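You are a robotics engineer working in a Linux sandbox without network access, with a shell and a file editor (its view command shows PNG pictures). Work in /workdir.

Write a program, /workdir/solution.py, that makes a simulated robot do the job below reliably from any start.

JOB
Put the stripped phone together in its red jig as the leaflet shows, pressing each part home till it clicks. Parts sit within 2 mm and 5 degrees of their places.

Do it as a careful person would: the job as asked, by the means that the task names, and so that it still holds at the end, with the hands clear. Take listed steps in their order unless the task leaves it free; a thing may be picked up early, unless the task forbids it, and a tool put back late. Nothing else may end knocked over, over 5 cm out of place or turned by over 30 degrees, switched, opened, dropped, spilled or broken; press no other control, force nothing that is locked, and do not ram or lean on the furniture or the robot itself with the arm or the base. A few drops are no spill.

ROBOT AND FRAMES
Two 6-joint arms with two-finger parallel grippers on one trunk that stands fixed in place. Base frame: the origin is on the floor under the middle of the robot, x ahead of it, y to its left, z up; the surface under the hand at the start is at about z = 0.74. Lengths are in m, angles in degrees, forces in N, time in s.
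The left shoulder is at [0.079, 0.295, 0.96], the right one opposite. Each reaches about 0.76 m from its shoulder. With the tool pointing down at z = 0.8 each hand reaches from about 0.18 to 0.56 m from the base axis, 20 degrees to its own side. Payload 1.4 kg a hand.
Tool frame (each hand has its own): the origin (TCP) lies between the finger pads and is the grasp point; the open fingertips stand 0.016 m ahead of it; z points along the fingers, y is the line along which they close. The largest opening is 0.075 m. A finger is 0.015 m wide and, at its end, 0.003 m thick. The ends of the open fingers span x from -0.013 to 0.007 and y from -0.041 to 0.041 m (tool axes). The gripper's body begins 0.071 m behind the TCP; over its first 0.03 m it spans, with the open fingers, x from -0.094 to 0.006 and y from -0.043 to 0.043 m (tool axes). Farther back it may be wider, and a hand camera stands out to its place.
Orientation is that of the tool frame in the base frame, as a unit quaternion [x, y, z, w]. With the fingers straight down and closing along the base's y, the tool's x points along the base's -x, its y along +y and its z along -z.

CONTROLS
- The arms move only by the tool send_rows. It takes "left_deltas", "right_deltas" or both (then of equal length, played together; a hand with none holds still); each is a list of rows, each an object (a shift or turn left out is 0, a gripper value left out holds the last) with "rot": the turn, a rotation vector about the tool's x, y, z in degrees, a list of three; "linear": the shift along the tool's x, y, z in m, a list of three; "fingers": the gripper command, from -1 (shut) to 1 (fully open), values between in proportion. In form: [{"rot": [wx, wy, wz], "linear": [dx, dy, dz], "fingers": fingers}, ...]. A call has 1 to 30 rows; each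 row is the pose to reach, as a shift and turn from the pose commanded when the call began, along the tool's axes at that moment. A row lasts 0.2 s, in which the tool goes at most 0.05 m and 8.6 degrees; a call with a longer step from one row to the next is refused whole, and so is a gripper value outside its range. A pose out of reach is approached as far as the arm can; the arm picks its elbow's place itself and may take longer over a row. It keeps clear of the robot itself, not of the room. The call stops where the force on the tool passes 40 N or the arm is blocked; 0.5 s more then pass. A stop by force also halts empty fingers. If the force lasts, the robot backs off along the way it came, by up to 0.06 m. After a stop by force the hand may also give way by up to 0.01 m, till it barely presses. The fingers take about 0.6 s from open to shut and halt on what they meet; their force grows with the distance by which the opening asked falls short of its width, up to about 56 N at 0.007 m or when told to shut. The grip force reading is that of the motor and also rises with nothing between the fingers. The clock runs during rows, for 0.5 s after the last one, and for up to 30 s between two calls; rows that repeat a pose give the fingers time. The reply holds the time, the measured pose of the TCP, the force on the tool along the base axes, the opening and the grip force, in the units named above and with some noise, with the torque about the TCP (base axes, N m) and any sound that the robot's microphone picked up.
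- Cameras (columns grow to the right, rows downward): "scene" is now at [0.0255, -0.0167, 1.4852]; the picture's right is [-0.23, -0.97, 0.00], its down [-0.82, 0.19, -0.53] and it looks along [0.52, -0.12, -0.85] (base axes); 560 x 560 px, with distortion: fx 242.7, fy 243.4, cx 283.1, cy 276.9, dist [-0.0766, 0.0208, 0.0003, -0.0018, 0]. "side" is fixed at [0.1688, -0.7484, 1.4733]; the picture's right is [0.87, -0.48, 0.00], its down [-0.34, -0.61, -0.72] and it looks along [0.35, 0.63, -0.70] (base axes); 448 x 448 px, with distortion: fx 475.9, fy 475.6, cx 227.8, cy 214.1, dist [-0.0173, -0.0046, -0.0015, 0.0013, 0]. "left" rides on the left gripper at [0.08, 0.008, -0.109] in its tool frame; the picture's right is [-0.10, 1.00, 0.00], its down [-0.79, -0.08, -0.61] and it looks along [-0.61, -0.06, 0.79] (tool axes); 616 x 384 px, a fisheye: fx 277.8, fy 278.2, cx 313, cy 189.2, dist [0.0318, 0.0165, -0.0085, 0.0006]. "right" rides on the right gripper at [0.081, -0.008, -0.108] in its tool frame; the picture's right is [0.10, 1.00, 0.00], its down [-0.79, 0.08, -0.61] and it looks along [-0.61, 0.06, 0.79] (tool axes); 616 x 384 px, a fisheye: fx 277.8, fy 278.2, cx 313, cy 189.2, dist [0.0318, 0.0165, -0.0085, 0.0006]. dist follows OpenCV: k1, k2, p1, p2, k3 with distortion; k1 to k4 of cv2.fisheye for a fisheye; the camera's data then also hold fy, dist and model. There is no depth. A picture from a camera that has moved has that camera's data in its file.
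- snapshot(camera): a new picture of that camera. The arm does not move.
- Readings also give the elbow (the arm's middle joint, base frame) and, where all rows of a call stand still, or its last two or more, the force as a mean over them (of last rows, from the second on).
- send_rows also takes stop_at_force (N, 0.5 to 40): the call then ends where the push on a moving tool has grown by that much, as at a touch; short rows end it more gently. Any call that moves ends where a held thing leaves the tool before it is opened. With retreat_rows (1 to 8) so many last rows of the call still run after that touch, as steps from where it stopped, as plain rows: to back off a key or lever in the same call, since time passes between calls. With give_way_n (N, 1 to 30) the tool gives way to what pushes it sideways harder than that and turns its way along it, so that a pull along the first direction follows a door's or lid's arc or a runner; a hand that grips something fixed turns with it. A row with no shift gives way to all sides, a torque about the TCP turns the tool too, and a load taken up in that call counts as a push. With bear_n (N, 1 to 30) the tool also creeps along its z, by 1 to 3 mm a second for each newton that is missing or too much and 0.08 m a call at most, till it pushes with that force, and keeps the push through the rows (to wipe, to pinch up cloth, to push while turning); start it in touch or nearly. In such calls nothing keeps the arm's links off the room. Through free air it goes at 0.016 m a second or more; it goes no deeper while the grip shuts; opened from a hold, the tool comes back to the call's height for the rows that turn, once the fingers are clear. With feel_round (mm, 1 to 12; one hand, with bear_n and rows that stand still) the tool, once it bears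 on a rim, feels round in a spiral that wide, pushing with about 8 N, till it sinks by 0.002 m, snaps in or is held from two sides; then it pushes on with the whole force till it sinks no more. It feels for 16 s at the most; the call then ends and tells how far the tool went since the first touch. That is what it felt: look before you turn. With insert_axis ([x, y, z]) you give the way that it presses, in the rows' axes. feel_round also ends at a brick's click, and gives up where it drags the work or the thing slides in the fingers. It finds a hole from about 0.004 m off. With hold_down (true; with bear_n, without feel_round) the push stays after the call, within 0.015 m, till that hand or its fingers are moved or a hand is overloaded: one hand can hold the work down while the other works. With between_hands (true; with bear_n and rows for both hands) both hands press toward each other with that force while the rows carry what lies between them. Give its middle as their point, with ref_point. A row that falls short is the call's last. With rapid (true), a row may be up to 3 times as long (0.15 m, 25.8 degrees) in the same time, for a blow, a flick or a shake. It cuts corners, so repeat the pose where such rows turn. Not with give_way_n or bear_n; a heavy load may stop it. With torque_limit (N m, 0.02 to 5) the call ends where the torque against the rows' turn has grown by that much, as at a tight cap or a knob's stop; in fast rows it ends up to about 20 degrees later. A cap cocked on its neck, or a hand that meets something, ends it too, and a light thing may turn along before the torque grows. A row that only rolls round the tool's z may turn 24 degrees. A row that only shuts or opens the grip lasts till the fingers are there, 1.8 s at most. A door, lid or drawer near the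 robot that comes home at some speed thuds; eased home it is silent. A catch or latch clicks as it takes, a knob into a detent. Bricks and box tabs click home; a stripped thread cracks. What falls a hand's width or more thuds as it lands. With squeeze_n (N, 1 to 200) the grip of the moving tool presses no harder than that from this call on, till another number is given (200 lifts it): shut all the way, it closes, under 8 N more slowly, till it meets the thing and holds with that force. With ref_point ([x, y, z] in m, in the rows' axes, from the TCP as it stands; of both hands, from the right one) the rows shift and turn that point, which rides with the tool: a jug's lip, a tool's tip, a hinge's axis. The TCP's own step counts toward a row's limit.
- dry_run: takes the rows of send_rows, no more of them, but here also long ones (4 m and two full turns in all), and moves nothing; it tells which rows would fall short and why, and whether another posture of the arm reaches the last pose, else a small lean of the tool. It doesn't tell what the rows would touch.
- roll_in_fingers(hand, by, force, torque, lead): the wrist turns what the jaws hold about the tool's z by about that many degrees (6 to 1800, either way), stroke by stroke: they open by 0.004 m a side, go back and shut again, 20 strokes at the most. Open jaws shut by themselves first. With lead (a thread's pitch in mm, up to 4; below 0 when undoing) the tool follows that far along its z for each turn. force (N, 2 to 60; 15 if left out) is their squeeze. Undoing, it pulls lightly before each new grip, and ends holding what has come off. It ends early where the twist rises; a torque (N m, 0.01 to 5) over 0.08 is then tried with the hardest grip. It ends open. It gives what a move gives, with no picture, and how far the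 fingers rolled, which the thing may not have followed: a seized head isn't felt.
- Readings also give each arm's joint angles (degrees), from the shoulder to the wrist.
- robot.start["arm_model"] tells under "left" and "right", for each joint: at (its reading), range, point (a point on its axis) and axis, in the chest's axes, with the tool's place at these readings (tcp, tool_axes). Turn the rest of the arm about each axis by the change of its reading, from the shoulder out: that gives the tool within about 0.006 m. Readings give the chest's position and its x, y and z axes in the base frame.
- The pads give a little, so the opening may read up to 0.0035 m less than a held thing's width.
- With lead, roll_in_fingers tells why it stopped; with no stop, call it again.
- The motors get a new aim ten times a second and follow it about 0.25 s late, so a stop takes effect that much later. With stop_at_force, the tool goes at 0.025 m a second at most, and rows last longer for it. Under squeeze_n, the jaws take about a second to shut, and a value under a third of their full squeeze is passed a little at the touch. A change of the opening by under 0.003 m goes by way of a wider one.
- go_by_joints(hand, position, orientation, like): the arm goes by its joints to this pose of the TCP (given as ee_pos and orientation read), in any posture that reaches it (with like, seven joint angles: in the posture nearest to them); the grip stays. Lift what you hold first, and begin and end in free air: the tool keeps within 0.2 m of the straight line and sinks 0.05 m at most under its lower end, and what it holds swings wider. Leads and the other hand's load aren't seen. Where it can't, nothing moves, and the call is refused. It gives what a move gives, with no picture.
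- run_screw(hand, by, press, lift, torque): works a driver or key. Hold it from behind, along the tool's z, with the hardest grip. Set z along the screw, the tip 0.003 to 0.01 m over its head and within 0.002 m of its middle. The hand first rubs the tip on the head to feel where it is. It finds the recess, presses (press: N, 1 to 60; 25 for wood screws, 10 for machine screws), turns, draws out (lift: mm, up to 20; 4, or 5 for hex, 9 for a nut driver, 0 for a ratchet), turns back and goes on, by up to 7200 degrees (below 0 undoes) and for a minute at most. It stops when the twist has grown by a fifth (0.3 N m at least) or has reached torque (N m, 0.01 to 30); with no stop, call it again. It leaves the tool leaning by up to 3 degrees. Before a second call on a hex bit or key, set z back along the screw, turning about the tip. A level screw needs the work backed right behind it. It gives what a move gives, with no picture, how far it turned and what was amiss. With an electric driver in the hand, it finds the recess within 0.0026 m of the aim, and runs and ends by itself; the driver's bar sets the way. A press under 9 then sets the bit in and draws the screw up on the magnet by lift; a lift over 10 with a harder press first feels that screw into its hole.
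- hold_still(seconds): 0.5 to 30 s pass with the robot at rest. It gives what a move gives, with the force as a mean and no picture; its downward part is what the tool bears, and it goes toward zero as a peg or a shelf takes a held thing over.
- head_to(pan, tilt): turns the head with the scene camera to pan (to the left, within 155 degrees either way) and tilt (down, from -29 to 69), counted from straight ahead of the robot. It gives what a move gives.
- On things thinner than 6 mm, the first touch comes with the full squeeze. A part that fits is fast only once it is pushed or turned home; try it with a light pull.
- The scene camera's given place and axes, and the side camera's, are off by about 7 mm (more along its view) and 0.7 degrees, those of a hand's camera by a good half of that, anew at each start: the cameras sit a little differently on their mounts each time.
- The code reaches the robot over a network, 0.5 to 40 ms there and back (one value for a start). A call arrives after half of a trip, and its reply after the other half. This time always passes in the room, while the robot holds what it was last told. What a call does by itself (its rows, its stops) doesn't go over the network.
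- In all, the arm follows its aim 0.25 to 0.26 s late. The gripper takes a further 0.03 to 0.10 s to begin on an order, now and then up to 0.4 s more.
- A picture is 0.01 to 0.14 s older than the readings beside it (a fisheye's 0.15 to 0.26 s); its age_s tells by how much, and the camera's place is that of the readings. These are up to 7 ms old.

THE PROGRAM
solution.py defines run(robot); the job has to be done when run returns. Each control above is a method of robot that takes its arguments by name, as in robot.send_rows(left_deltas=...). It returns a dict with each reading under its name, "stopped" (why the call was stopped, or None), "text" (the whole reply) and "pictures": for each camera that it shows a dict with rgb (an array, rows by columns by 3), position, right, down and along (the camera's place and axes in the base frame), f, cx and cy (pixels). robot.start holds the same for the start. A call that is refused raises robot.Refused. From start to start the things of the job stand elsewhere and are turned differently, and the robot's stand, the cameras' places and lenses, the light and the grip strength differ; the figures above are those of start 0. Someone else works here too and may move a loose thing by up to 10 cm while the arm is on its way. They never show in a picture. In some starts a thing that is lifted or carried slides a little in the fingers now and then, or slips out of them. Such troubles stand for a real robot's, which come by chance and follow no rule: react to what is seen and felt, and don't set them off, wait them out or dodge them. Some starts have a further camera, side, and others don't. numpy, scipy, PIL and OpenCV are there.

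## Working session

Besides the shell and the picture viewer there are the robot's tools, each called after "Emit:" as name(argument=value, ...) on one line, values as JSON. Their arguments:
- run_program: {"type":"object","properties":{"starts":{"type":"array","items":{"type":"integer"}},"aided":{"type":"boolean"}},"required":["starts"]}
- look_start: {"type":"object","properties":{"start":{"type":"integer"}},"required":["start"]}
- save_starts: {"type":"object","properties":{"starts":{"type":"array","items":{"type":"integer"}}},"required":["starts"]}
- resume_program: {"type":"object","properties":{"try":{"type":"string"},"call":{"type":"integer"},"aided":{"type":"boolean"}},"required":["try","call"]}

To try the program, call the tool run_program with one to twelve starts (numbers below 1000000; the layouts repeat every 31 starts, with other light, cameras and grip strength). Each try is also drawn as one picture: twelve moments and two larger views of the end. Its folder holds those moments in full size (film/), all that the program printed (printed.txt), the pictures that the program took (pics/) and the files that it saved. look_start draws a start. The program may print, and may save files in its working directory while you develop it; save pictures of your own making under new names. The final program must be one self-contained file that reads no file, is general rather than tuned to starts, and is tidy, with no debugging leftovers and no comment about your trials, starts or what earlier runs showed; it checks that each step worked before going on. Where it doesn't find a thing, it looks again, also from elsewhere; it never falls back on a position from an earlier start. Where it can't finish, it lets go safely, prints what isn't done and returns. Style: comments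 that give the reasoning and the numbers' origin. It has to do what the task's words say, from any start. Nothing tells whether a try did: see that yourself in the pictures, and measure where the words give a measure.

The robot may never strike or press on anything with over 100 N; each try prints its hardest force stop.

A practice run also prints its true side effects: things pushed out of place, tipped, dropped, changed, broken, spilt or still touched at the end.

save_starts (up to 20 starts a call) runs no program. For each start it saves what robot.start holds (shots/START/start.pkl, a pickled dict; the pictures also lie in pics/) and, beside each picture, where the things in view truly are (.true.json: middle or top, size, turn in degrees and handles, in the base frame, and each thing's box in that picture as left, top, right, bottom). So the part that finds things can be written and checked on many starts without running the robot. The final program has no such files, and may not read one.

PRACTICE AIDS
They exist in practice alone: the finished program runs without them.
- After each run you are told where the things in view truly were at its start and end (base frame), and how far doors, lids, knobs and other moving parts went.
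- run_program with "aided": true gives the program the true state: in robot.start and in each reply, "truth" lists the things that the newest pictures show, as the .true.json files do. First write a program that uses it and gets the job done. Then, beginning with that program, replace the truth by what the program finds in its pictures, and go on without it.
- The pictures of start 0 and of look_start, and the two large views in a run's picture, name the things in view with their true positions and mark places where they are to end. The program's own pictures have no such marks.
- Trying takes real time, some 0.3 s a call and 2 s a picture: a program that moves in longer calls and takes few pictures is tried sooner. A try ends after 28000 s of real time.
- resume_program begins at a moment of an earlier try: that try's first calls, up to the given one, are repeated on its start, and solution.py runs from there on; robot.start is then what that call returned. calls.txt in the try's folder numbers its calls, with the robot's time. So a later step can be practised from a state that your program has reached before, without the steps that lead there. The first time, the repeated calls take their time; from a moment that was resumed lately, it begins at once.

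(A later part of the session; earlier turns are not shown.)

```bash
cd /workdir; ls; python3 - <<'E'
import pickle,numpy as np
for s in range(31):
    d=pickle.load(open(f'shots/{s}/start.pkl','rb'))
    print(s,d['left_ee_pos'],d['right_ee_pos'],d['left_orientation'],d['right_orientation'],d['head pan, tilt'],list(d['pictures']),d['chest position'], d['pictures']['left']['f'],d['pictures']['right']['f'],d['pictures']['left']['cx'],d['pictures']['left']['dist'])
E
```

```text
pics
runs
shots
start0
tr.py
0 [0.323, 0.229, 0.959] [0.2696, -0.0664, 1.0133] [0.001, 1.0, 0.003, 0.004] [0.0, 1.0, 0.006, 0.012] [-13.1, 57.9] ['scene', 'right', 'left', 'side'] [-0.0, -0.0001, 0.9602] 277.8 277.8 313.0 [ 0.0318  0.0165 -0.0085  0.0006]
1 [0.331, 0.2678, 0.959] [0.2704, -0.0308, 0.96] [0.003, 1.0, -0.005, 0.004] [-0.002, 1.0, 0.004, 0.0] [-5.2, 59.5] ['scene', 'right', 'left', 'side'] [-0.0, -0.0001, 0.9599] 277.8 277.8 313.0 [ 0.0318  0.0165 -0.0085  0.0006]
2 [0.3419, 0.1941, 0.9595] [0.2751, -0.4439, 0.9588] [0.002, 1.0, -0.004, -0.001] [0.001, 1.0, 0.002, -0.004] [-12.5, 52.7] ['scene', 'right', 'left', 'side'] [-0.0001, -0.0001, 0.9598] 277.8 277.8 313.0 [ 0.0318  0.0165 -0.0085  0.0006]
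3 [0.2725, 0.1913, 1.0173] [0.271, -0.0179, 0.9606] [0.002, 1.0, -0.003, 0.0] [-0.002, 1.0, 0.005, -0.002] [-9.7, 57.0] ['scene', 'right', 'left', 'side'] [-0.0002, 0.0001, 0.9599] 277.8 277.8 313.0 [ 0.0318  0.0165 -0.0085  0.0006]
4 [0.2802, 0.1833, 1.0064] [0.268, -0.0548, 0.9599] [0.002, 1.0, 0.003, 0.002] [-0.002, 1.0, -0.001, 0.004] [-18.5, 60.3] ['scene', 'right', 'left', 'side'] [-0.0, 0.0001, 0.9602] 277.8 277.8 313.0 [ 0.0318  0.0165 -0.0085  0.0006]
5 [0.3169, 0.2385, 1.0081] [0.2942, -0.4109, 0.957] [0.0, 1.0, 0.004, 0.004] [0.003, 1.0, -0.005, -0.003] [-7.2, 67.4] ['scene', 'right', 'left', 'side'] [-0.0001, 0.0, 0.9601] 277.8 277.8 313.0 [ 0.0318  0.0165 -0.0085  0.0006]
6 [0.2806, 0.1806, 1.007] [0.2664, -0.0608, 0.9596] [0.001, 1.0, -0.001, 0.0] [-0.003, 1.0, 0.0, 0.002] [-9.6, 55.2] ['scene', 'right', 'left', 'side'] [-0.0, 0.0, 0.96] 277.8 277.8 313.0 [ 0.0318  0.0165 -0.0085  0.0006]
7 [0.2744, 0.1931, 1.0281] [0.2674, -0.0618, 1.0056] [0.001, 1.0, 0.003, 0.004] [-0.001, 1.0, 0.001, 0.005] [-15.7, 56.6] ['scene', 'right', 'left', 'side'] [0.0, 0.0001, 0.9599] 277.8 277.8 313.0 [ 0.0318  0.0165 -0.0085  0.0006]
8 [0.337, 0.2051, 0.9597] [0.2585, -0.0853, 1.0121] [0.0, 1.0, -0.004, 0.002] [-0.001, 1.0, 0.003, -0.001] [-19.6, 52.5] ['scene', 'right', 'left', 'side'] [0.0, -0.0001, 0.9599] 277.8 277.8 313.0 [ 0.0318  0.0165 -0.0085  0.0006]
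9 [0.2643, 0.0755, 1.0015] [0.3313, -0.2144, 0.9601] [0.002, 1.0, 0.001, 0.004] [-0.001, 1.0, 0.006, 0.004] [-24.6, 57.0] ['scene', 'right', 'left', 'side'] [0.0002, -0.0002, 0.96] 277.8 277.8 313.0 [ 0.0318  0.0165 -0.0085  0.0006]
10 [0.2751, 0.1921, 1.0218] [0.3199, -0.0945, 0.9599] [0.002, 1.0, 0.003, 0.002] [-0.003, 1.0, -0.001, 0.003] [-19.4, 59.1] ['scene', 'right', 'left', 'side'] [-0.0001, -0.0001, 0.9601] 277.8 277.8 313.0 [ 0.0318  0.0165 -0.0085  0.0006]
11 [0.3532, 0.2652, 0.9601] [0.2694, -0.0656, 1.0114] [0.002, 1.0, 0.003, -0.007] [-0.001, 1.0, 0.006, 0.012] [-18.9, 68.8] ['scene', 'right', 'left', 'side'] [0.0001, -0.0001, 0.9599] 277.8 277.8 313.0 [ 0.0318  0.0165 -0.0085  0.0006]
12 [0.2982, 0.1515, 0.9831] [0.2604, -0.0863, 1.0126] [0.001, 1.0, -0.004, 0.004] [-0.003, 1.0, 0.001, 0.004] [-14.2, 56.4] ['scene', 'right', 'left', 'side'] [-0.0, 0.0001, 0.9601] 277.8 277.8 313.0 [ 0.0318  0.0165 -0.0085  0.0006]
13 [0.3086, 0.2821, 0.9584] [0.3003, -0.4011, 0.9572] [0.0, 1.0, 0.004, 0.002] [0.002, 1.0, -0.005, -0.003] [-8.3, 47.3] ['scene', 'right', 'left', 'side'] [0.0001, 0.0001, 0.9602] 277.8 277.8 313.0 [ 0.0318  0.0165 -0.0085  0.0006]
14 [0.2843, 0.17, 1.0245] [0.3125, -0.1178, 0.9598] [0.002, 1.0, 0.001, -0.008] [-0.002, 1.0, 0.0, 0.004] [-18.5, 51.3] ['scene', 'right', 'left', 'side'] [-0.0001, 0.0, 0.9599] 277.8 277.8 313.0 [ 0.0318  0.0165 -0.0085  0.0006]
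15 [0.2985, 0.1518, 1.0022] [0.3499, -0.1799, 0.9597] [0.002, 1.0, 0.002, 0.002] [-0.001, 1.0, 0.004, -0.002] [-19.6, 57.7] ['scene', 'right', 'left', 'side'] [0.0, -0.0001, 0.9599] 277.8 277.8 313.0 [ 0.0318  0.0165 -0.0085  0.0006]
16 [0.3242, 0.3027, 0.9864] [0.2705, -0.0325, 0.9611] [0.006, 1.0, 0.004, 0.001] [-0.002, 1.0, 0.008, 0.002] [-4.7, 59.7] ['scene', 'right', 'left', 'side'] [0.0001, 0.0, 0.9599] 277.8 277.8 313.0 [ 0.0318  0.0165 -0.0085  0.0006]
17 [0.3001, 0.144, 1.0225] [0.2543, -0.0958, 1.0177] [0.002, 1.0, -0.004, 0.0] [-0.001, 1.0, 0.007, 0.0] [-13.9, 56.0] ['scene', 'right', 'left', 'side'] [0.0001, -0.0001, 0.9601] 277.8 277.8 313.0 [ 0.0318  0.0165 -0.0085  0.0006]
18 [0.3158, 0.2373, 0.9586] [0.2929, -0.4109, 0.9577] [0.001, 1.0, -0.002, 0.003] [0.002, 1.0, -0.004, -0.005] [-14.7, 62.6] ['scene', 'right', 'left', 'side'] [0.0001, -0.0, 0.9599] 277.8 277.8 313.0 [ 0.0318  0.0165 -0.0085  0.0006]
19 [0.343, 0.1939, 0.9596] [0.3208, -0.0879, 0.9599] [0.001, 1.0, -0.004, 0.001] [-0.002, 1.0, 0.005, 0.0] [-15.6, 57.8] ['scene', 'right', 'left', 'side'] [-0.0001, 0.0002, 0.96] 277.8 277.8 313.0 [ 0.0318  0.0165 -0.0085  0.0006]
20 [0.2806, 0.1794, 1.0079] [0.3141, -0.1143, 0.9597] [0.003, 1.0, -0.004, 0.001] [-0.003, 1.0, -0.003, 0.003] [-10.2, 63.8] ['scene', 'right', 'left', 'side'] [0.0001, 0.0001, 0.96] 277.8 277.8 313.0 [ 0.0318  0.0165 -0.0085  0.0006]
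21 [0.3212, 0.2278, 0.9928] [0.298, -0.4011, 0.9563] [0.001, 1.0, -0.004, -0.001] [0.001, 1.0, -0.004, -0.005] [-7.4, 49.5] ['scene', 'right', 'left', 'side'] [0.0001, -0.0002, 0.9601] 277.8 277.8 313.0 [ 0.0318  0.0165 -0.0085  0.0006]
22 [0.3514, 0.1788, 0.9597] [0.31, -0.1219, 0.9603] [0.001, 1.0, -0.003, 0.001] [-0.003, 1.0, 0.006, 0.003] [-13.3, 57.5] ['scene', 'right', 'left', 'side'] [-0.0001, -0.0001, 0.96] 277.8 277.8 313.0 [ 0.0318  0.0165 -0.0085  0.0006]
23 [0.321, 0.2281, 1.0109] [0.2883, -0.4217, 0.9574] [0.0, 1.0, -0.002, -0.001] [0.002, 1.0, -0.004, -0.003] [-21.8, 55.3] ['scene', 'right', 'left', 'side'] [0.0001, 0.0, 0.9601] 277.8 277.8 313.0 [ 0.0318  0.0165 -0.0085  0.0006]
24 [0.2917, 0.1626, 1.0271] [0.2531, -0.0982, 1.0135] [0.001, 1.0, -0.005, 0.003] [-0.003, 1.0, 0.005, -0.001] [-18.5, 60.2] ['scene', 'right', 'left', 'side'] [-0.0001, -0.0001, 0.96] 277.8 277.8 313.0 [ 0.0318  0.0165 -0.0085  0.0006]
25 [0.2785, 0.1838, 1.0151] [0.2782, -0.4415, 0.9574] [0.001, 1.0, -0.003, 0.001] [0.002, 1.0, -0.004, -0.004] [-6.0, 60.4] ['scene', 'right', 'left', 'side'] [-0.0001, -0.0001, 0.9602] 277.8 277.8 313.0 [ 0.0318  0.0165 -0.0085  0.0006]
26 [0.3262, 0.225, 0.9962] [0.3224, -0.0868, 0.9606] [0.001, 1.0, 0.003, 0.004] [-0.003, 1.0, 0.003, 0.003] [-12.5, 57.9] ['scene', 'right', 'left', 'side'] [0.0002, -0.0, 0.96] 277.8 277.8 313.0 [ 0.0318  0.0165 -0.0085  0.0006]
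27 [0.3479, 0.1888, 0.9599] [0.2547, -0.0956, 1.0018] [0.001, 1.0, 0.0, 0.003] [-0.002, 1.0, 0.004, 0.0] [-22.5, 51.7] ['scene', 'right', 'left', 'side'] [-0.0, -0.0002, 0.9599] 277.8 277.8 313.0 [ 0.0318  0.0165 -0.0085  0.0006]
28 [0.331, 0.215, 0.9595] [0.2693, -0.0393, 0.96] [0.001, 1.0, -0.001, 0.003] [-0.003, 1.0, 0.002, 0.0] [-18.9, 55.8] ['scene', 'right', 'left', 'side'] [-0.0003, 0.0, 0.9598] 277.8 277.8 313.0 [ 0.0318  0.0165 -0.0085  0.0006]
29 [0.2897, 0.166, 0.9843] [0.3113, -0.1202, 0.9597] [0.003, 1.0, -0.001, 0.003] [-0.002, 1.0, -0.004, 0.002] [-14.5, 60.0] ['scene', 'right', 'left', 'side'] [-0.0001, 0.0001, 0.96] 277.8 277.8 313.0 [ 0.0318  0.0165 -0.0085  0.0006]
30 [0.3503, 0.1827, 0.9597] [0.258, -0.0874, 1.0064] [0.001, 1.0, 0.003, 0.002] [-0.003, 1.0, 0.004, 0.0] [-16.7, 57.7] ['scene', 'right', 'left', 'side'] [0.0, -0.0001, 0.9598] 277.8 277.8 313.0 [ 0.0318  0.0165 -0.0085  0.0006]
```

```bash
cd /workdir; python3 - <<'E'
from PIL import Image
W=Image.new('RGB',(1680,1120+448))
for i,s in enumerate([2,5,13,18,21,25]):
    W.paste(Image.open(f'shots/{s}/pics/000_scene.png'),((i%3)*560,(i//3)*560))
for i,s in enumerate([2,5,25]):
    W.paste(Image.open(f'shots/{s}/pics/000_side.png'),((i%3)*560,1120))
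W.save('/tmp/a.png')
E
python3 - <<'E'
import json,glob
for s in [2,5,13,18,21,23,25]:
    for f in glob.glob(f'/workdir/shots/{s}/pics/*.true.json'):
        print(s,f[-16:],[(t['name'],t['centre']) for t in json.load(open(f))['things'] if 'chass' in t['name'] or 'jig' in t['name'] or 'micros' in t['name']])
E
```

```text
2 0_side.true.json []
2 _scene.true.json []
2 _right.true.json []
2 0_left.true.json []
5 0_side.true.json [('microscope head', [0.56, -0.67, 0.818])]
5 _scene.true.json [('microscope head', [0.56, -0.67, 0.818])]
5 _right.true.json [('microscope head', [0.56, -0.67, 0.818])]
5 0_left.true.json [('microscope head', [0.56, -0.67, 0.818])]
13 0_side.true.json [('microscope head', [0.51, -0.67, 0.818])]
13 _scene.true.json [('microscope head', [0.51, -0.67, 0.818])]
13 _right.true.json [('microscope head', [0.51, -0.67, 0.818])]
13 0_left.true.json [('microscope head', [0.51, -0.67, 0.818])]
18 0_side.true.json [('microscope head', [0.51, -0.67, 0.818])]
18 _scene.true.json [('microscope head', [0.51, -0.67, 0.818])]
18 _right.true.json [('microscope head', [0.51, -0.67, 0.818])]
18 0_left.true.json [('microscope head', [0.51, -0.67, 0.818])]
21 0_side.true.json [('microscope head', [0.56, -0.67, 0.818])]
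21 _scene.true.json [('microscope head', [0.56, -0.67, 0.818])]
21 _right.true.json [('microscope head', [0.56, -0.67, 0.818])]
21 0_left.true.json [('microscope head', [0.56, -0.67, 0.818])]
23 0_side.true.json [('bare chassis', [0.478, -0.14, 0.75])]
23 _scene.true.json [('bare chassis', [0.478, -0.14, 0.75])]
23 _right.true.json [('bare chassis', [0.478, -0.14, 0.75])]
23 0_left.true.json [('bare chassis', [0.478, -0.14, 0.75])]
25 0_side.true.json []
25 _scene.true.json []
25 _right.true.json []
25 0_left.true.json []
```

View /tmp/a.png

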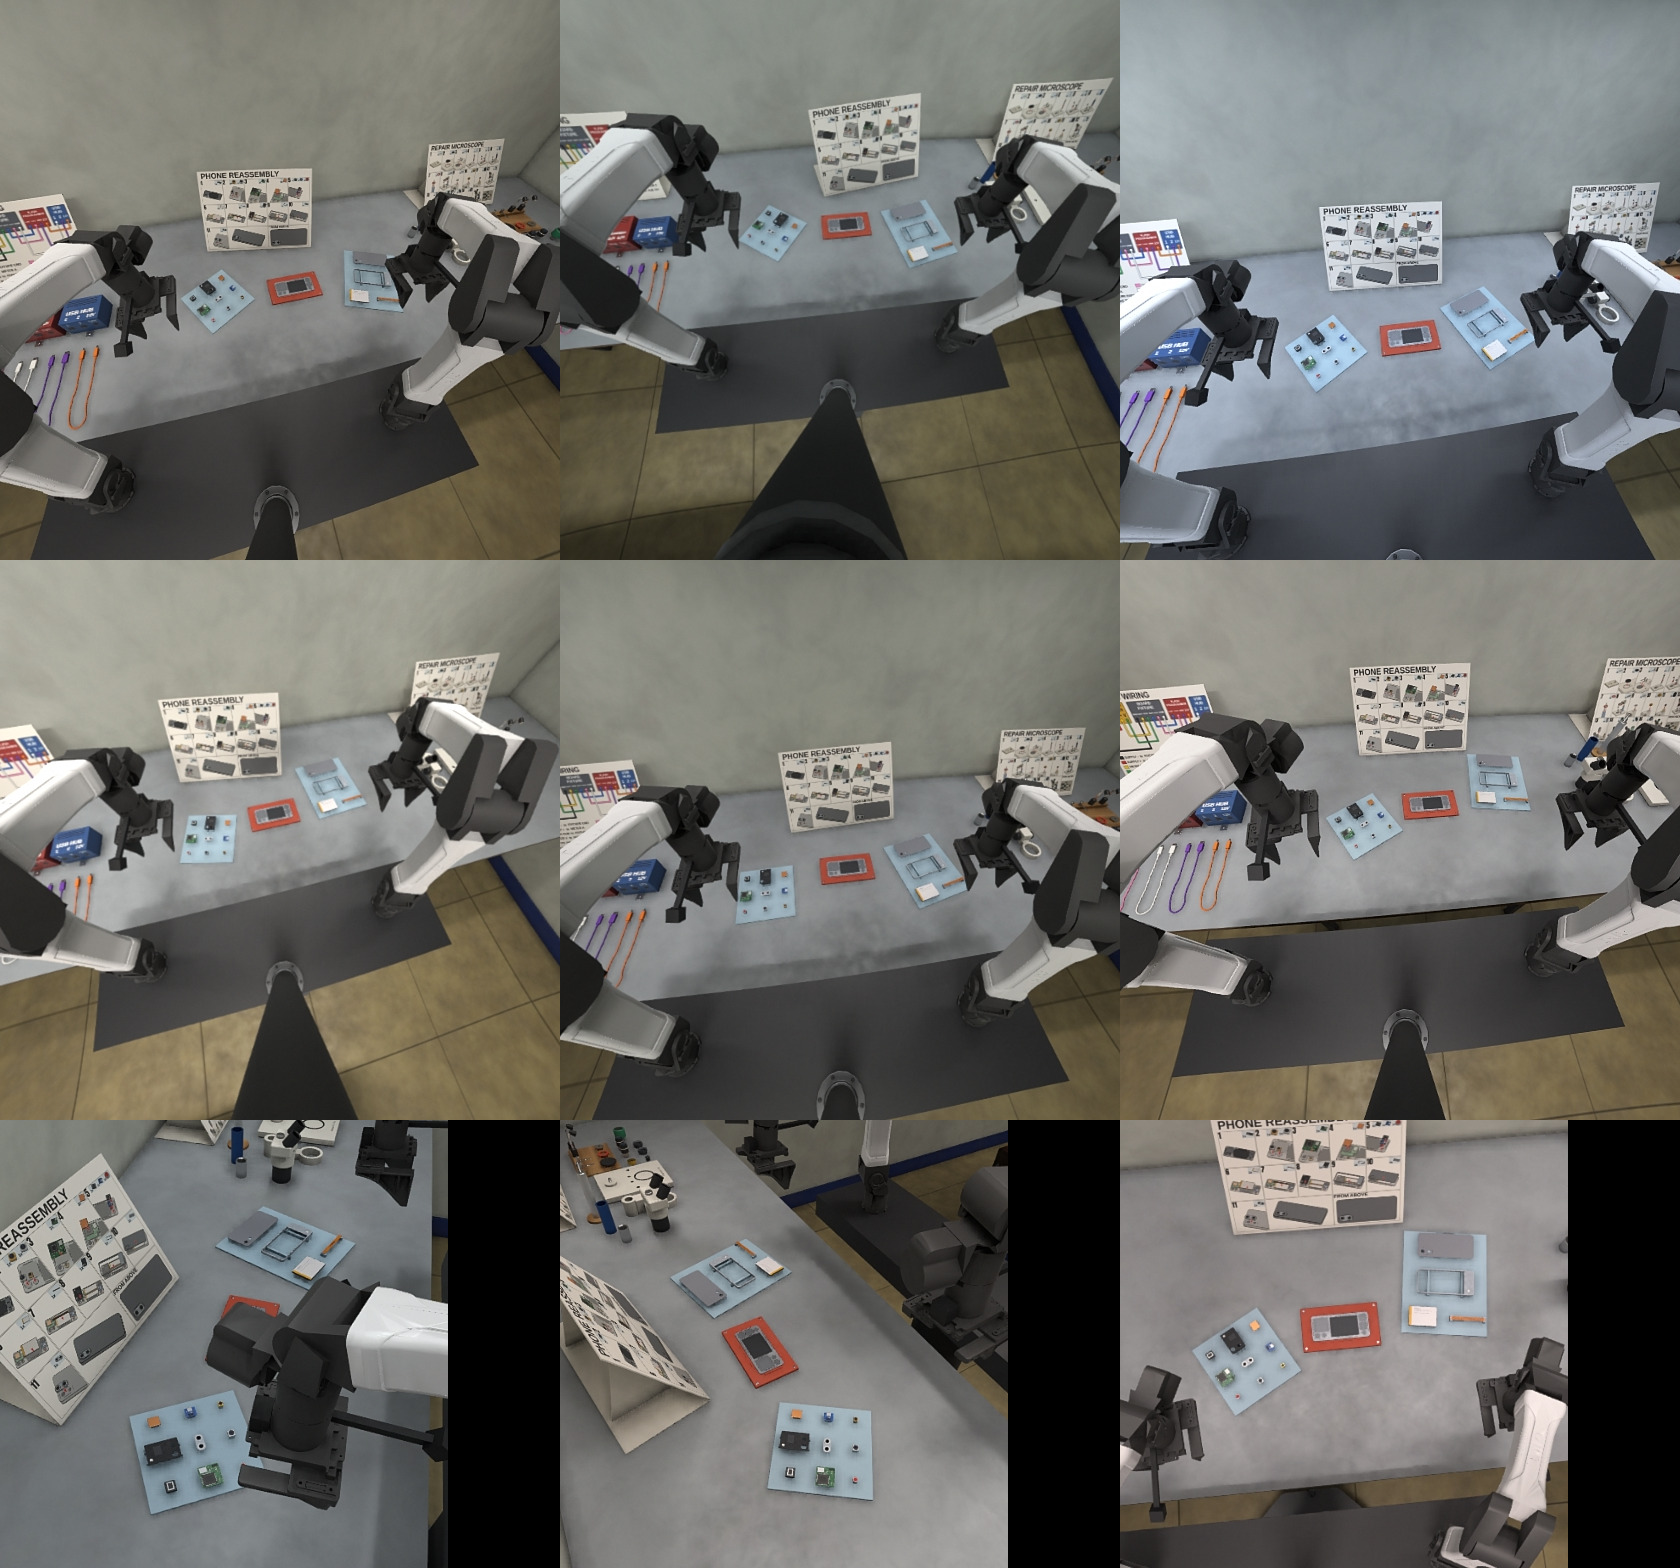

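View /workdir/runs/003_start4/pics/000_side.png

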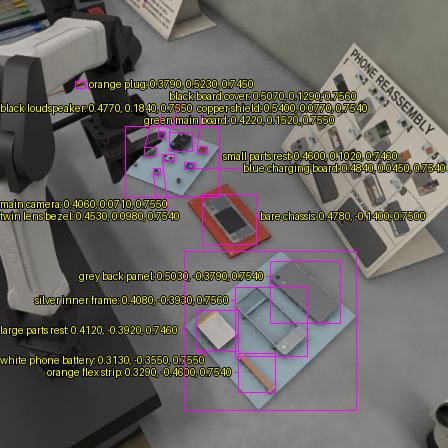

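```bash
mkdir -p /workdir/dev; cd /workdir; cat > dev/base0.py <<'E'
import numpy as np, pickle, time
from scipy.spatial.transform import Rotation as Rot
DOWN=np.diag([-1.,1.,-1.])
def rz(a): return Rot.from_euler('z',a,degrees=True).as_matrix()
def ry(a): return Rot.from_euler('y',a,degrees=True).as_matrix()
def rx(a): return Rot.from_euler('x',a,degrees=True).as_matrix()
LOG=[]
class Bot:
    def __init__(s,robot):
        s.r=robot; s.last=robot.start
        s.cmd={h:s.pose(h) for h in ('left','right')}
    def pose(s,h):
        return np.array(s.last[h+'_ee_pos']),Rot.from_quat(s.last[h+'_orientation']).as_matrix()
    def rec(s,tag,r):
        s.last=r
        LOG.append((tag,{k:v for k,v in r.items()},{h:(s.cmd[h][0].copy(),s.cmd[h][1].copy()) for h in s.cmd}))
        return r
    def go(s,h,p,R=None,fingers=None,v=0.03,w=7,hold=1,tag='go',**kw):
        p0,R0=s.cmd[h]; p=np.array(p,float)
        if R is None: R=R0
        d=R0.T@(p-p0); rv=np.degrees(Rot.from_matrix(R0.T@R).as_rotvec())
        n=int(max(1,np.ceil(np.linalg.norm(d)/v),np.ceil(np.linalg.norm(rv)/w)))
        rows=[dict(linear=list(d*k/n),rot=list(rv*k/n)) for k in list(range(1,n+1))+[n]*hold]
        if fingers is not None:
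            for r in rows: r['fingers']=fingers
        r=s.r.send_rows(**{h+'_deltas':rows},**kw)
        s.cmd[h]=(p,R)
        s.rec(tag,r)
        q,Q=s.pose(h)
        print(tag,h,'t',r['clock'],'err mm',np.round((q-p)*1e3,1),'deg',np.round(np.degrees(Rot.from_matrix(Q@R.T).as_rotvec()),1),'F',r[h+'_force'],'w',r[h+'_grip_width'],r['stopped'],list(r.get('pictures',{})))
        return r
    def snap(s,c,tag='snap'):
        r=s.r.snapshot(camera=c)
        if 'left_ee_pos' not in r:
            r={**s.last,**r}
        return s.rec(tag,r)
def save():
    pickle.dump(LOG,open('log.pkl','wb'))
E
cat dev/base0.py - > solution.py <<'E'
def run(robot):
    b=Bot(robot)
    try:
        T={t['name']:t for t in robot.start['truth']} if isinstance(robot.start['truth'],list) else robot.start['truth']
        print(T)
        c=np.array([0.478,-0.14,0.75])
        r=b.go('right',c+[0,0,0.12],DOWN); print(r['text'])
        r=b.r.snapshot(camera='right'); print(r.keys()); print(r['text'])
        b.snap('right')
        # camera straight over the chassis, parts seen above the fingers
        for dy in (-0.04,0.0,0.04):
            b.go('right',c+[0.075,dy,0.03],DOWN); b.snap('right')
        b.go('right',c+[0.0,0,0.03],DOWN); b.snap('right')
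        b.go('right',c+[0.0,0,0.12],DOWN)
        R=ry(-55)@DOWN
        for dy,dz in [(0,0),(-0.09,0),(0.09,0),(0.09,0.06),(0,0.06),(-0.09,0.06)]:
            b.go('right',[0.62,-0.14+dy,0.93+dz],R); b.snap('right')
        b.go('right',[0.45,-0.3,0.95],DOWN)
        s=np.array([0.499,0.113,0.753])
        b.go('left',s+[0,0,0.12],DOWN); b.snap('left')
        for dx,dy in [(0.075,0),(0.02,0),(0.13,0.0),(0.075,0.05),(0.075,-0.05)]:
            b.go('left',s+[dx,dy,0.04],DOWN); b.snap('left')
        s=np.array([0.517,-0.411,0.753])
        for dx,dy in [(0.075,0),(-0.02,0),(0.13,0.0)]:
            b.go('right',s+[dx,dy,0.10],DOWN);b.go('right',s+[dx,dy,0.045],DOWN); b.snap('right')
    finally:
        save()
E
```

```text
(no output)
```

Emit:
run_program(starts=[0], aided=true)

```text
start 0: the program ran to its end; ended at 37 s after 46 calls; force stops 0; side effects: none; picture: runs/004_start0/film.png
truly, at the start (base frame, m): main camera middle [0.437, 0.115, 0.755], turned -92.0 degrees; macro camera middle [0.435, 0.053, 0.755], turned -92.0 degrees; green main board middle [0.493, 0.175, 0.755], turned -92.0 degrees; copper shield middle [0.553, 0.049, 0.754], turned -92.0 degrees; blue charging board middle [0.489, 0.051, 0.754], turned -92.0 degrees; black loudspeaker middle [0.557, 0.173, 0.755], turned -92.0 degrees; white phone battery middle [0.424, -0.37, 0.755], turned -83.0 degrees; orange flex strip middle [0.436, -0.475, 0.754], turned -83.0 degrees; black board cover middle [0.553, 0.111, 0.756], turned -92.0 degrees; silver inner frame middle [0.517, -0.411, 0.756], turned -83.0 degrees; grey back panel middle [0.612, -0.4, 0.754], turned -83.0 degrees; twin lens bezel middle [0.491, 0.113, 0.754], turned -92.0 degrees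; small parts rest middle [0.499, 0.113, 0.746], turned -92.0 degrees; bare chassis middle [0.478, -0.14, 0.75], turned -90.0 degrees; orange plug middle [0.379, 0.523, 0.745], turned -90.0 degrees
truly, at the end (base frame, m): main camera middle [0.437, 0.115, 0.755], turned -92.0 degrees; macro camera middle [0.435, 0.053, 0.755], turned -92.0 degrees; green main board middle [0.493, 0.175, 0.755], turned -92.0 degrees; copper shield middle [0.553, 0.049, 0.754], turned -92.0 degrees; vibration motor middle [0.439, 0.177, 0.755], turned -92.0 degrees; blue charging board middle [0.489, 0.051, 0.754], turned -92.0 degrees; black loudspeaker middle [0.557, 0.173, 0.755], turned -92.0 degrees; white phone battery middle [0.424, -0.37, 0.755], turned -83.0 degrees; orange flex strip middle [0.436, -0.475, 0.754], turned -83.0 degrees; black board cover middle [0.553, 0.111, 0.756], turned -92.0 degrees; silver inner frame middle [0.517, -0.411, 0.756], turned -83.0 degrees; grey back panel middle [0.612, -0.4, 0.754], turned -83.0 degrees; twin lens bezel middle [0.491, 0.113, 0.754], turned -92.0 degrees; large parts rest middle [0.521, -0.411, 0.746], turned -83.0 degrees; small parts rest middle [0.499, 0.113, 0.746], turned -92.0 degrees; bare chassis middle [0.478, -0.14, 0.75], turned -90.0 degrees

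head pan, tilt: [-13.1, 57.9]
dict_keys(['stopped', 'text', 'taken', 'truth', 'pictures'])
taken
go right t 4.0 err mm [ 2.7 20.1 30.9] deg [ 1.3 -7.1  0. ] F [-3.3, -1.3, -0.4] w 0.0749 None []
go right t 4.8 err mm [  0.  -16.1   6.5] deg [ 1.  -5.8  0. ] F [-0.9, -1.1, -1.9] w 0.0749 None []
go right t 5.6 err mm [-13.  -48.5  13.2] deg [ 0.8 -3.6  0.1] F [0.2, 0.6, -1.2] w 0.0749 None []
go right t 7.0 err mm [-26.9 -45.4  21.3] deg [-0.2 -0.1 -0.1] F [3.4, 1.5, -0.1] w 0.0749 None []
go right t 8.4 err mm [-34.4 -50.   16.3] deg [-0.5  0.5 -0.1] F [-0.4, 0.2, -1.2] w 0.0749 None []
go right t 10.7 err mm [-32.6 -48.   20.6] deg [ 0.5  0.9 -0.1] F [2.1, -0.1, -1.2] w 0.0749 None []
go right t 12.1 err mm [-30.4 -50.7  20.3] deg [ 0.1  0.7 -0.5] F [1.0, 1.1, -0.4] w 0.0749 None []
go right t 14.1 err mm [-31.9 -48.2  30.8] deg [ 0.5 -0.8  0.4] F [-1.7, -2.2, -1.0] w 0.0749 None []
go right t 15.3 err mm [-30.9 -48.   22.2] deg [-0.1  0.2  0.4] F [-1.9, -0.7, -1.8] w 0.0749 None []
go right t 16.8 err mm [-30.3 -49.   20.6] deg [-0.   0.5 -0.4] F [4.1, 1.0, -0.2] w 0.0749 None []
go right t 18.2 err mm [-30.  -51.   19.1] deg [ 0.2  0.5 -0.3] F [3.0, 0.5, 0.6] w 0.0749 None []
go right t 20.6 err mm [-30.7 -47.   25.3] deg [ 0.6 -1.1 -0.3] F [-2.4, 0.6, -1.8] w 0.0749 None []
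go left t 22.8 err mm [-4.7  5.3  5.8] deg [ 0.1 -0.9 -0.2] F [2.1, -1.1, 0.4] w 0.0751 None []
go left t 23.6 err mm [-78.1   4.9  77.2] deg [ 0.1 -0.5 -0.1] F [-4.6, 2.3, 0.1] w 0.0751 None []
go left t 24.8 err mm [-72.7   6.9  71.1] deg [ 0.2  0.1 -0.2] F [4.8, -1.4, 1.3] w 0.0751 None []
go left t 25.8 err mm [-131.6    2.3   77.4] deg [-0.2 -1.   0.1] F [-2.7, 1.9, -0.3] w 0.0751 None []
go left t 27.1 err mm [-133.3    2.4   70.6] deg [0.3 0.2 0.1] F [3.2, -1.8, 0.1] w 0.0751 None []
go left t 28.7 err mm [-133.9    4.6   76.6] deg [-0.3 -0.9 -0.2] F [-3.1, 2.8, -1.0] w 0.0751 None []
go right t 30.1 err mm [-76.8   0.4  68.1] deg [-1.  -6.9  0. ] F [-6.0, 1.5, -2.8] w 0.0749 None []
go right t 31.2 err mm [-99.6   6.3  63.2] deg [0.6 0.1 0. ] F [4.8, -0.5, 0.3] w 0.0749 None []
go right t 32.8 err mm [-97.8   7.5  63. ] deg [0.6 0.1 0. ] F [3.1, -0.5, -0.2] w 0.0749 None []
go right t 34.0 err mm [-94.2   5.8  73. ] deg [ 0.1 -1.6  0. ] F [-1.0, -0.6, 1.4] w 0.0749 None []
go right t 35.5 err mm [-113.5   -3.5   58.8] deg [-1.5 -9.2  0.1] F [-7.5, 1.1, -3.3] w 0.0749 None []
go right t 36.7 err mm [-144.3    4.    43. ] deg [0.7 0.8 0.2] F [6.1, -1.7, 0.1] w 0.0749 None []
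```

```bash
cd /workdir/runs/004_start0; ls . pics | head -80; head -c 5000 printed.txt | tail -c 2600; head -30 calls.txt; python3 - <<'E'
import pickle
L=pickle.load(open('log.pkl','rb'))
for tag,r,c in L:
    if tag=='go':
        t=[l for l in r['text'].split('\n') if not l.startswith(('left_','right_','chest','head','clock'))]
        print(r['clock'],t,r['left_joint angles'],r['right_joint angles'])
E
```

```text
.:
calls.txt
film
film.png
log.pkl
pics
printed.txt
solution.py

pics:
000_left.json
000_left.png
000_right.json
000_right.png
000_scene.json
000_scene.png
000_side.json
000_side.png
002_right.json
002_right.png
003_right.json
003_right.png
005_right.json
005_right.png
007_right.json
007_right.png
010_right.json
010_right.png
012_right.json
012_right.png
016_right.json
016_right.png
018_right.json
018_right.png
020_right.json
020_right.png
022_right.json
022_right.png
025_right.json
025_right.png
027_right.json
027_right.png
031_left.json
031_left.png
033_left.json
033_left.png
035_left.json
035_left.png
037_left.json
037_left.png
039_left.json
039_left.png
042_left.json
042_left.png
045_right.json
045_right.png
049_right.json
049_right.png
052_right.json
052_right.png
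.379, 0.523, 0.745], 'size': [0.011, 0.011, 0.046], 'yaw': -90.0, 'tilt': 90, 'foot_top_z': [0.74, 0.751]}}
go right t 2.6 err mm [0.  0.2 1.6] deg [-0.3 -0.6 -0.1] F [-3.8, -1.1, 0.3] w 0.0749 None []
clock: 2.6
left_ee_pos: [0.3231, 0.2292, 0.959]
left_orientation: [0.001, 1.0, 0.003, 0.004]
left_force: [0.0, 0.4, 0.4]
left_moment: [0.02, 0.01, 0.0]
left_grip_width: 0.0751
left_grasp_force: 0.0
left_joint angles: [13.2, 9.3, 0.0, 99.3, 71.2, 90.5, 13.2]
left_elbow: [0.1186, 0.2848, 1.2211]
right_ee_pos: [0.478, -0.1398, 0.8716]
right_orientation: [0.001, 1.0, -0.003, 0.005]
right_force: [-3.8, -1.1, 0.3]
right_moment: [0.0, -0.02, -0.03]
right_grip_width: 0.0749
right_grasp_force: 0.0
right_joint angles: [19.3, 54.4, 0.0, 49.6, 75.5, 90.5, 19.4]
right_elbow: [0.2817, -0.2235, 1.1146]
right joints allow a turn about the tool's z of: [100.0, -140.0]
chest position: [-0.0, -0.0001, 0.9602]
chest axes: [[1.0, 0.0, 0.0], [0.0, 1.0, 0.0], [0.0, 0.0, 1.0]]
head pan, tilt: [-13.1, 57.9]
dict_keys(['stopped', 'text', 'taken', 'truth', 'pictures'])
taken
go right t 4.0 err mm [ 2.7 20.1 30.9] deg [ 1.3 -7.1  0. ] F [-3.3, -1.3, -0.4] w 0.0749 None []
go right t 4.8 err mm [  0.  -16.1   6.5] deg [ 1.  -5.8  0. ] F [-0.9, -1.1, -1.9] w 0.0749 None []
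go right t 5.6 err mm [-13.  -48.5  13.2] deg [ 0.8 -3.6  0.1] F [0.2, 0.6, -1.2] w 0.0749 None []
go right t 7.0 err mm [-26.9 -45.4  21.3] deg [-0.2 -0.1 -0.1] F [3.4, 1.5, -0.1] w 0.0749 None []
go right t 8.4 err mm [-34.4 -50.   16.3] deg [-0.5  0.5 -0.1] F [-0.4, 0.2, -1.2] w 0.0749 None []
go right t 10.7 err mm [-32.6 -48.   20.6] deg [ 0.5  0.9 -0.1] F [2.1, -0.1, -1.2] w 0.0749 None []
go right t 12.1 err mm [-30.4 -50.7  20.3] deg [ 0.1  0.7 -0.5] F [1.0, 1.1, -0.4] w 0.0749 None []
go right t 14.1 err mm [-31.9 -48.2  30.8] deg [ 0.5 -0.8  0.4] F [-1.7, -2.2, -1.0] w 0.0749 None []
go right t 15.3 err mm [-30.9 -48.   22.2] deg [-0.1  0.2  0.4] F [-1.9, -0.7, -1.8] w 0.0749 None []
go right t 16.8 err mm [-30.3 -49.   20.6] deg [-0.   0.5 -0.4] F [4.1, 1.0, -0.2] w 0.0749 None []
go right t 18.2 err mm [-30.  -51.   19.1] deg [ 0.2  0.5 -0.3] F [3.0, 0.5, 0.6] w 0.0749 None []
go right t 20.6 err mm [-30.7 -47.   25.3] deg [ 0.6 -1.1 -0.3] F [-2.4, 0.6, -1.8] w 0.0749 None []
go left t 22.8 err mm [-4.7  5.3  5.8] deg [ 0.1 -0.9 -0.2] F [2.1, -1.1, 0.4] w 0.0751 None []
go left t 23.6 err mm [-78.1   4.9  77.2] deg [ 0.1 -0.5 -0.1] F [-4.6, 2.3, 0.1] w 0.0751 None []
go left t 24.8 err mm [-72.7   6.9  71.1] deg [ 0.2  0.1 -0.2] F [4.8, -1.4, 1.3] w 0.0751 None []
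go left t 25.8 err mm [-131.6    2.3   771 2.6 s send_rows
2 2.6 s snapshot
3 2.6 s snapshot
4 4.0 s send_rows
5 4.0 s snapshot
6 4.8 s send_rows
7 4.8 s snapshot
8 5.6 s send_rows
9 5.6 s snapshot
10 7.0 s send_rows
11 7.0 s snapshot
12 8.4 s send_rows
13 10.7 s send_rows
14 10.8 s snapshot
15 12.1 s send_rows
16 12.1 s snapshot
17 14.1 s send_rows
18 14.1 s snapshot
19 15.3 s send_rows
20 15.3 s snapshot
21 16.8 s send_rows
22 16.9 s snapshot
23 18.2 s send_rows
24 18.2 s snapshot
25 20.6 s send_rows
26 22.8 s send_rows
27 22.9 s snapshot
28 23.6 s send_rows
29 23.6 s snapshot
30 24.8 s send_rows
2.6 ["right joints allow a turn about the tool's z of: [100.0, -140.0]"] [13.2, 9.3, 0.0, 99.3, 71.2, 90.5, 13.2] [19.3, 54.4, 0.0, 49.6, 75.5, 90.5, 19.4]
4.0 ["right hand out of reach, approached as far as the arm can: row 4 (row 4: the arm can't take that pose from this posture; short by 0.013 m and 0.0 degrees)", "right joints allow a turn about the tool's z of: [100.0, -130.0]"] [13.2, 9.3, 0.0, 99.2, 71.2, 90.5, 13.2] [14.7, 77.1, 0.0, 18.5, 77.2, 90.5, 14.7]
4.8 ['right hand out of reach, approached as far as the arm can: row 1 (row 1: joint 4 at its end (1 is at the shoulder); short by 0.011 m and 0.0 degrees)', "right joints allow a turn about the tool's z of: [0.0, -10.0]"] [13.2, 9.3, 0.0, 99.2, 71.2, 90.5, 13.2] [15.2, 80.9, 0.0, 16.4, 76.8, 90.5, 15.1]
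5.6 ["right hand out of reach, approached as far as the arm can: row 1 (row 1: the arm can't take that pose from this posture; short by 0.011 m and 0.0 degrees)", "right joints allow a turn about the tool's z of: [100.0, 0.0]"] [13.2, 9.3, 0.0, 99.2, 71.2, 90.5, 13.2] [16.2, 81.8, 0.0, 13.4, 81.3, 90.2, 16.1]
7.0 ["right joints allow a turn about the tool's z of: [100.0, -140.0]"] [13.2, 9.3, 0.0, 99.2, 71.2, 90.5, 13.2] [14.8, 48.0, 0.0, 78.0, 54.0, 90.2, 15.0]
8.4 ["right joints allow a turn about the tool's z of: [100.0, -130.0]"] [13.2, 9.3, 0.0, 99.2, 71.2, 90.5, 13.2] [14.5, 41.2, 0.0, 69.9, 69.5, 90.2, 14.6]
10.7 ["right joints allow a turn about the tool's z of: [110.0, -130.0]"] [13.2, 9.3, 0.0, 99.2, 71.2, 90.5, 13.2] [14.8, 25.0, 0.0, 95.0, 6.8, 101.8, 9.2]
12.1 ["right joints allow a turn about the tool's z of: [120.0, -120.0]"] [13.3, 9.3, 0.0, 99.2, 71.2, 90.5, 13.2] [2.7, 22.5, 0.0, 99.2, 4.1, 92.5, 2.0]
14.1 ["right joints allow a turn about the tool's z of: [100.0, -130.0]"] [13.2, 9.3, 0.0, 99.2, 71.2, 90.5, 13.2] [25.7, 30.7, 0.0, 84.8, 11.3, 110.5, 15.3]
15.3 ["right joints allow a turn about the tool's z of: [100.0, -130.0]"] [13.2, 9.3, 0.0, 99.2, 71.2, 90.5, 13.2] [25.7, 30.5, 0.0, 72.8, 24.6, 110.4, 15.2]
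16.8 ["right joints allow a turn about the tool's z of: [110.0, -130.0]"] [13.2, 9.3, 0.0, 99.2, 71.2, 90.5, 13.2] [14.9, 23.0, 0.0, 84.5, 19.0, 102.3, 8.9]
18.2 ["right joints allow a turn about the tool's z of: [120.0, -120.0]"] [13.2, 9.3, 0.0, 99.2, 71.2, 90.5, 13.2] [2.7, 19.8, 0.0, 89.5, 16.3, 92.3, 1.9]
20.6 ["right joints allow a turn about the tool's z of: [130.0, -110.0]"] [13.2, 9.3, 0.0, 99.2, 71.2, 90.5, 13.2] [-7.0, 29.6, 0.0, 68.0, 81.2, 89.2, -6.7]
22.8 ['left hand out of reach, approached as far as the arm can: row 8 (row 8: joint 4 at its end (1 is at the shoulder); short by 0.007 m and 0.0 degrees)', "left joints allow a turn about the tool's z of: [10.0, -100.0]"] [20.9, 66.5, 0.0, 24.8, 87.9, 90.4, 20.7] [-7.0, 29.9, 0.0, 67.7, 81.4, 89.3, -7.0]
23.6 ['left hand out of reach, approached as far as the arm can: row 1 (row 1: joint 4 at its end (1 is at the shoulder); short by 0.018 m and 0.0 degrees)', "left joints allow a turn about the tool's z of: [10.0, -100.0]"] [20.9, 67.7, 0.0, 24.5, 87.4, 90.2, 20.7] [-7.0, 29.9, 0.0, 67.7, 81.4, 89.3, -7.0]
24.8 ["left joints allow a turn about the tool's z of: [140.0, -90.0]"] [22.8, 48.2, 0.0, 62.7, 69.2, 90.2, 22.6] [-7.0, 29.9, 0.0, 67.7, 81.4, 89.3, -7.0]
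25.8 ['left hand out of reach, approached as far as the arm can: row 2 (row 2: joint 4 at its end (1 is at the shoulder); short by 0.004 m and 0.0 degrees)', "left joints allow a turn about the tool's z of: [10.0, -100.0]"] [21.0, 67.9, 0.0, 24.0, 87.1, 90.2, 21.2] [-7.0, 29.9, 0.0, 67.7, 81.5, 89.3, -7.0]
27.1 ["left joints allow a turn about the tool's z of: [140.0, -100.0]"] [17.7, 42.8, 0.0, 72.4, 65.1, 90.2, 17.8] [-7.0, 29.9, 0.0, 67.7, 81.5, 89.3, -7.0]
28.7 ["left joints allow a turn about the tool's z of: [150.0, -90.0]"] [28.8, 51.8, 0.0, 54.9, 72.3, 90.1, 28.6] [-7.0, 29.9, 0.0, 67.6, 81.5, 89.3, -7.0]
30.1 ['right hand out of reach, approached as far as the arm can: row 4 (row 4: joint 4 at its end (1 is at the shoulder); short by 0.011 m and 0.0 degrees)', "right joints allow a turn about the tool's z of: [130.0, -100.0]"] [28.8, 51.8, 0.0, 54.9, 72.3, 90.1, 28.6] [-12.7, 54.5, 0.0, 37.5, 81.0, 89.4, -12.6]
31.2 ["right joints allow a turn about the tool's z of: [130.0, -100.0]"] [28.8, 51.8, 0.0, 54.9, 72.3, 90.1, 28.6] [-12.6, 55.3, 0.0, 50.6, 74.4, 89.4, -12.6]
32.8 ["right joints allow a turn about the tool's z of: [140.0, -100.0]"] [28.8, 51.8, 0.0, 54.9, 72.3, 90.1, 28.6] [-15.3, 29.0, 0.0, 82.6, 68.6, 89.5, -15.3]
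34.0 ["right joints allow a turn about the tool's z of: [140.0, -100.0]"] [28.8, 51.8, 0.0, 54.9, 72.3, 90.1, 28.6] [-15.4, 30.4, 0.0, 90.7, 57.4, 89.5, -15.4]
35.5 ['right hand out of reach, approached as far as the arm can: row 5 (row 5: joint 4 at its end (1 is at the shoulder); short by 0.022 m and 0.0 degrees)', "right joints allow a turn about the tool's z of: [130.0, -100.0]"] [28.8, 51.8, 0.0, 54.8, 72.3, 90.1, 28.6] [-12.7, 58.6, 0.0, 31.8, 80.3, 89.5, -12.8]
36.7 ["right joints allow a turn about the tool's z of: [130.0, -100.0]"] [28.8, 51.8, 0.0, 54.8, 72.3, 90.1, 28.6] [-12.6, 60.6, 0.0, 45.2, 75.1, 89.4, -12.8]
```

```bash
cd /workdir; cat > dev/mont.py <<'E'
import sys
from PIL import Image, ImageDraw
# mont.py out scale cols files... ; a file may carry :x0,y0,x1,y1
out=sys.argv[1]; sc=float(sys.argv[2]); cols=int(sys.argv[3]); ims=[]
for f in sys.argv[4:]:
    n,_,c=f.partition(':'); im=Image.open(n).convert('RGB')
    if c: im=im.crop(tuple(map(int,c.split(','))))
    im=im.resize((int(im.width*sc),int(im.height*sc)),Image.BICUBIC)
    ImageDraw.Draw(im).text((3,3),n.split('/')[-1],fill=(255,255,0)); ims.append(im)
w=max(i.width for i in ims);h=max(i.height for i in ims)
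W=Image.new('RGB',(w*cols,h*((len(ims)+cols-1)//cols)))
for k,im in enumerate(ims): W.paste(im,((k%cols)*w,(k//cols)*h))
W.save(out)
E
cd runs/004_start0/pics; python3 /workdir/dev/mont.py /tmp/a.png 1 3 0{02,05,07,10,12,16,18,20,22,25,27}_right.png 0{31,35,39}_left.png 045_right.png
```

```text
(no output)
```

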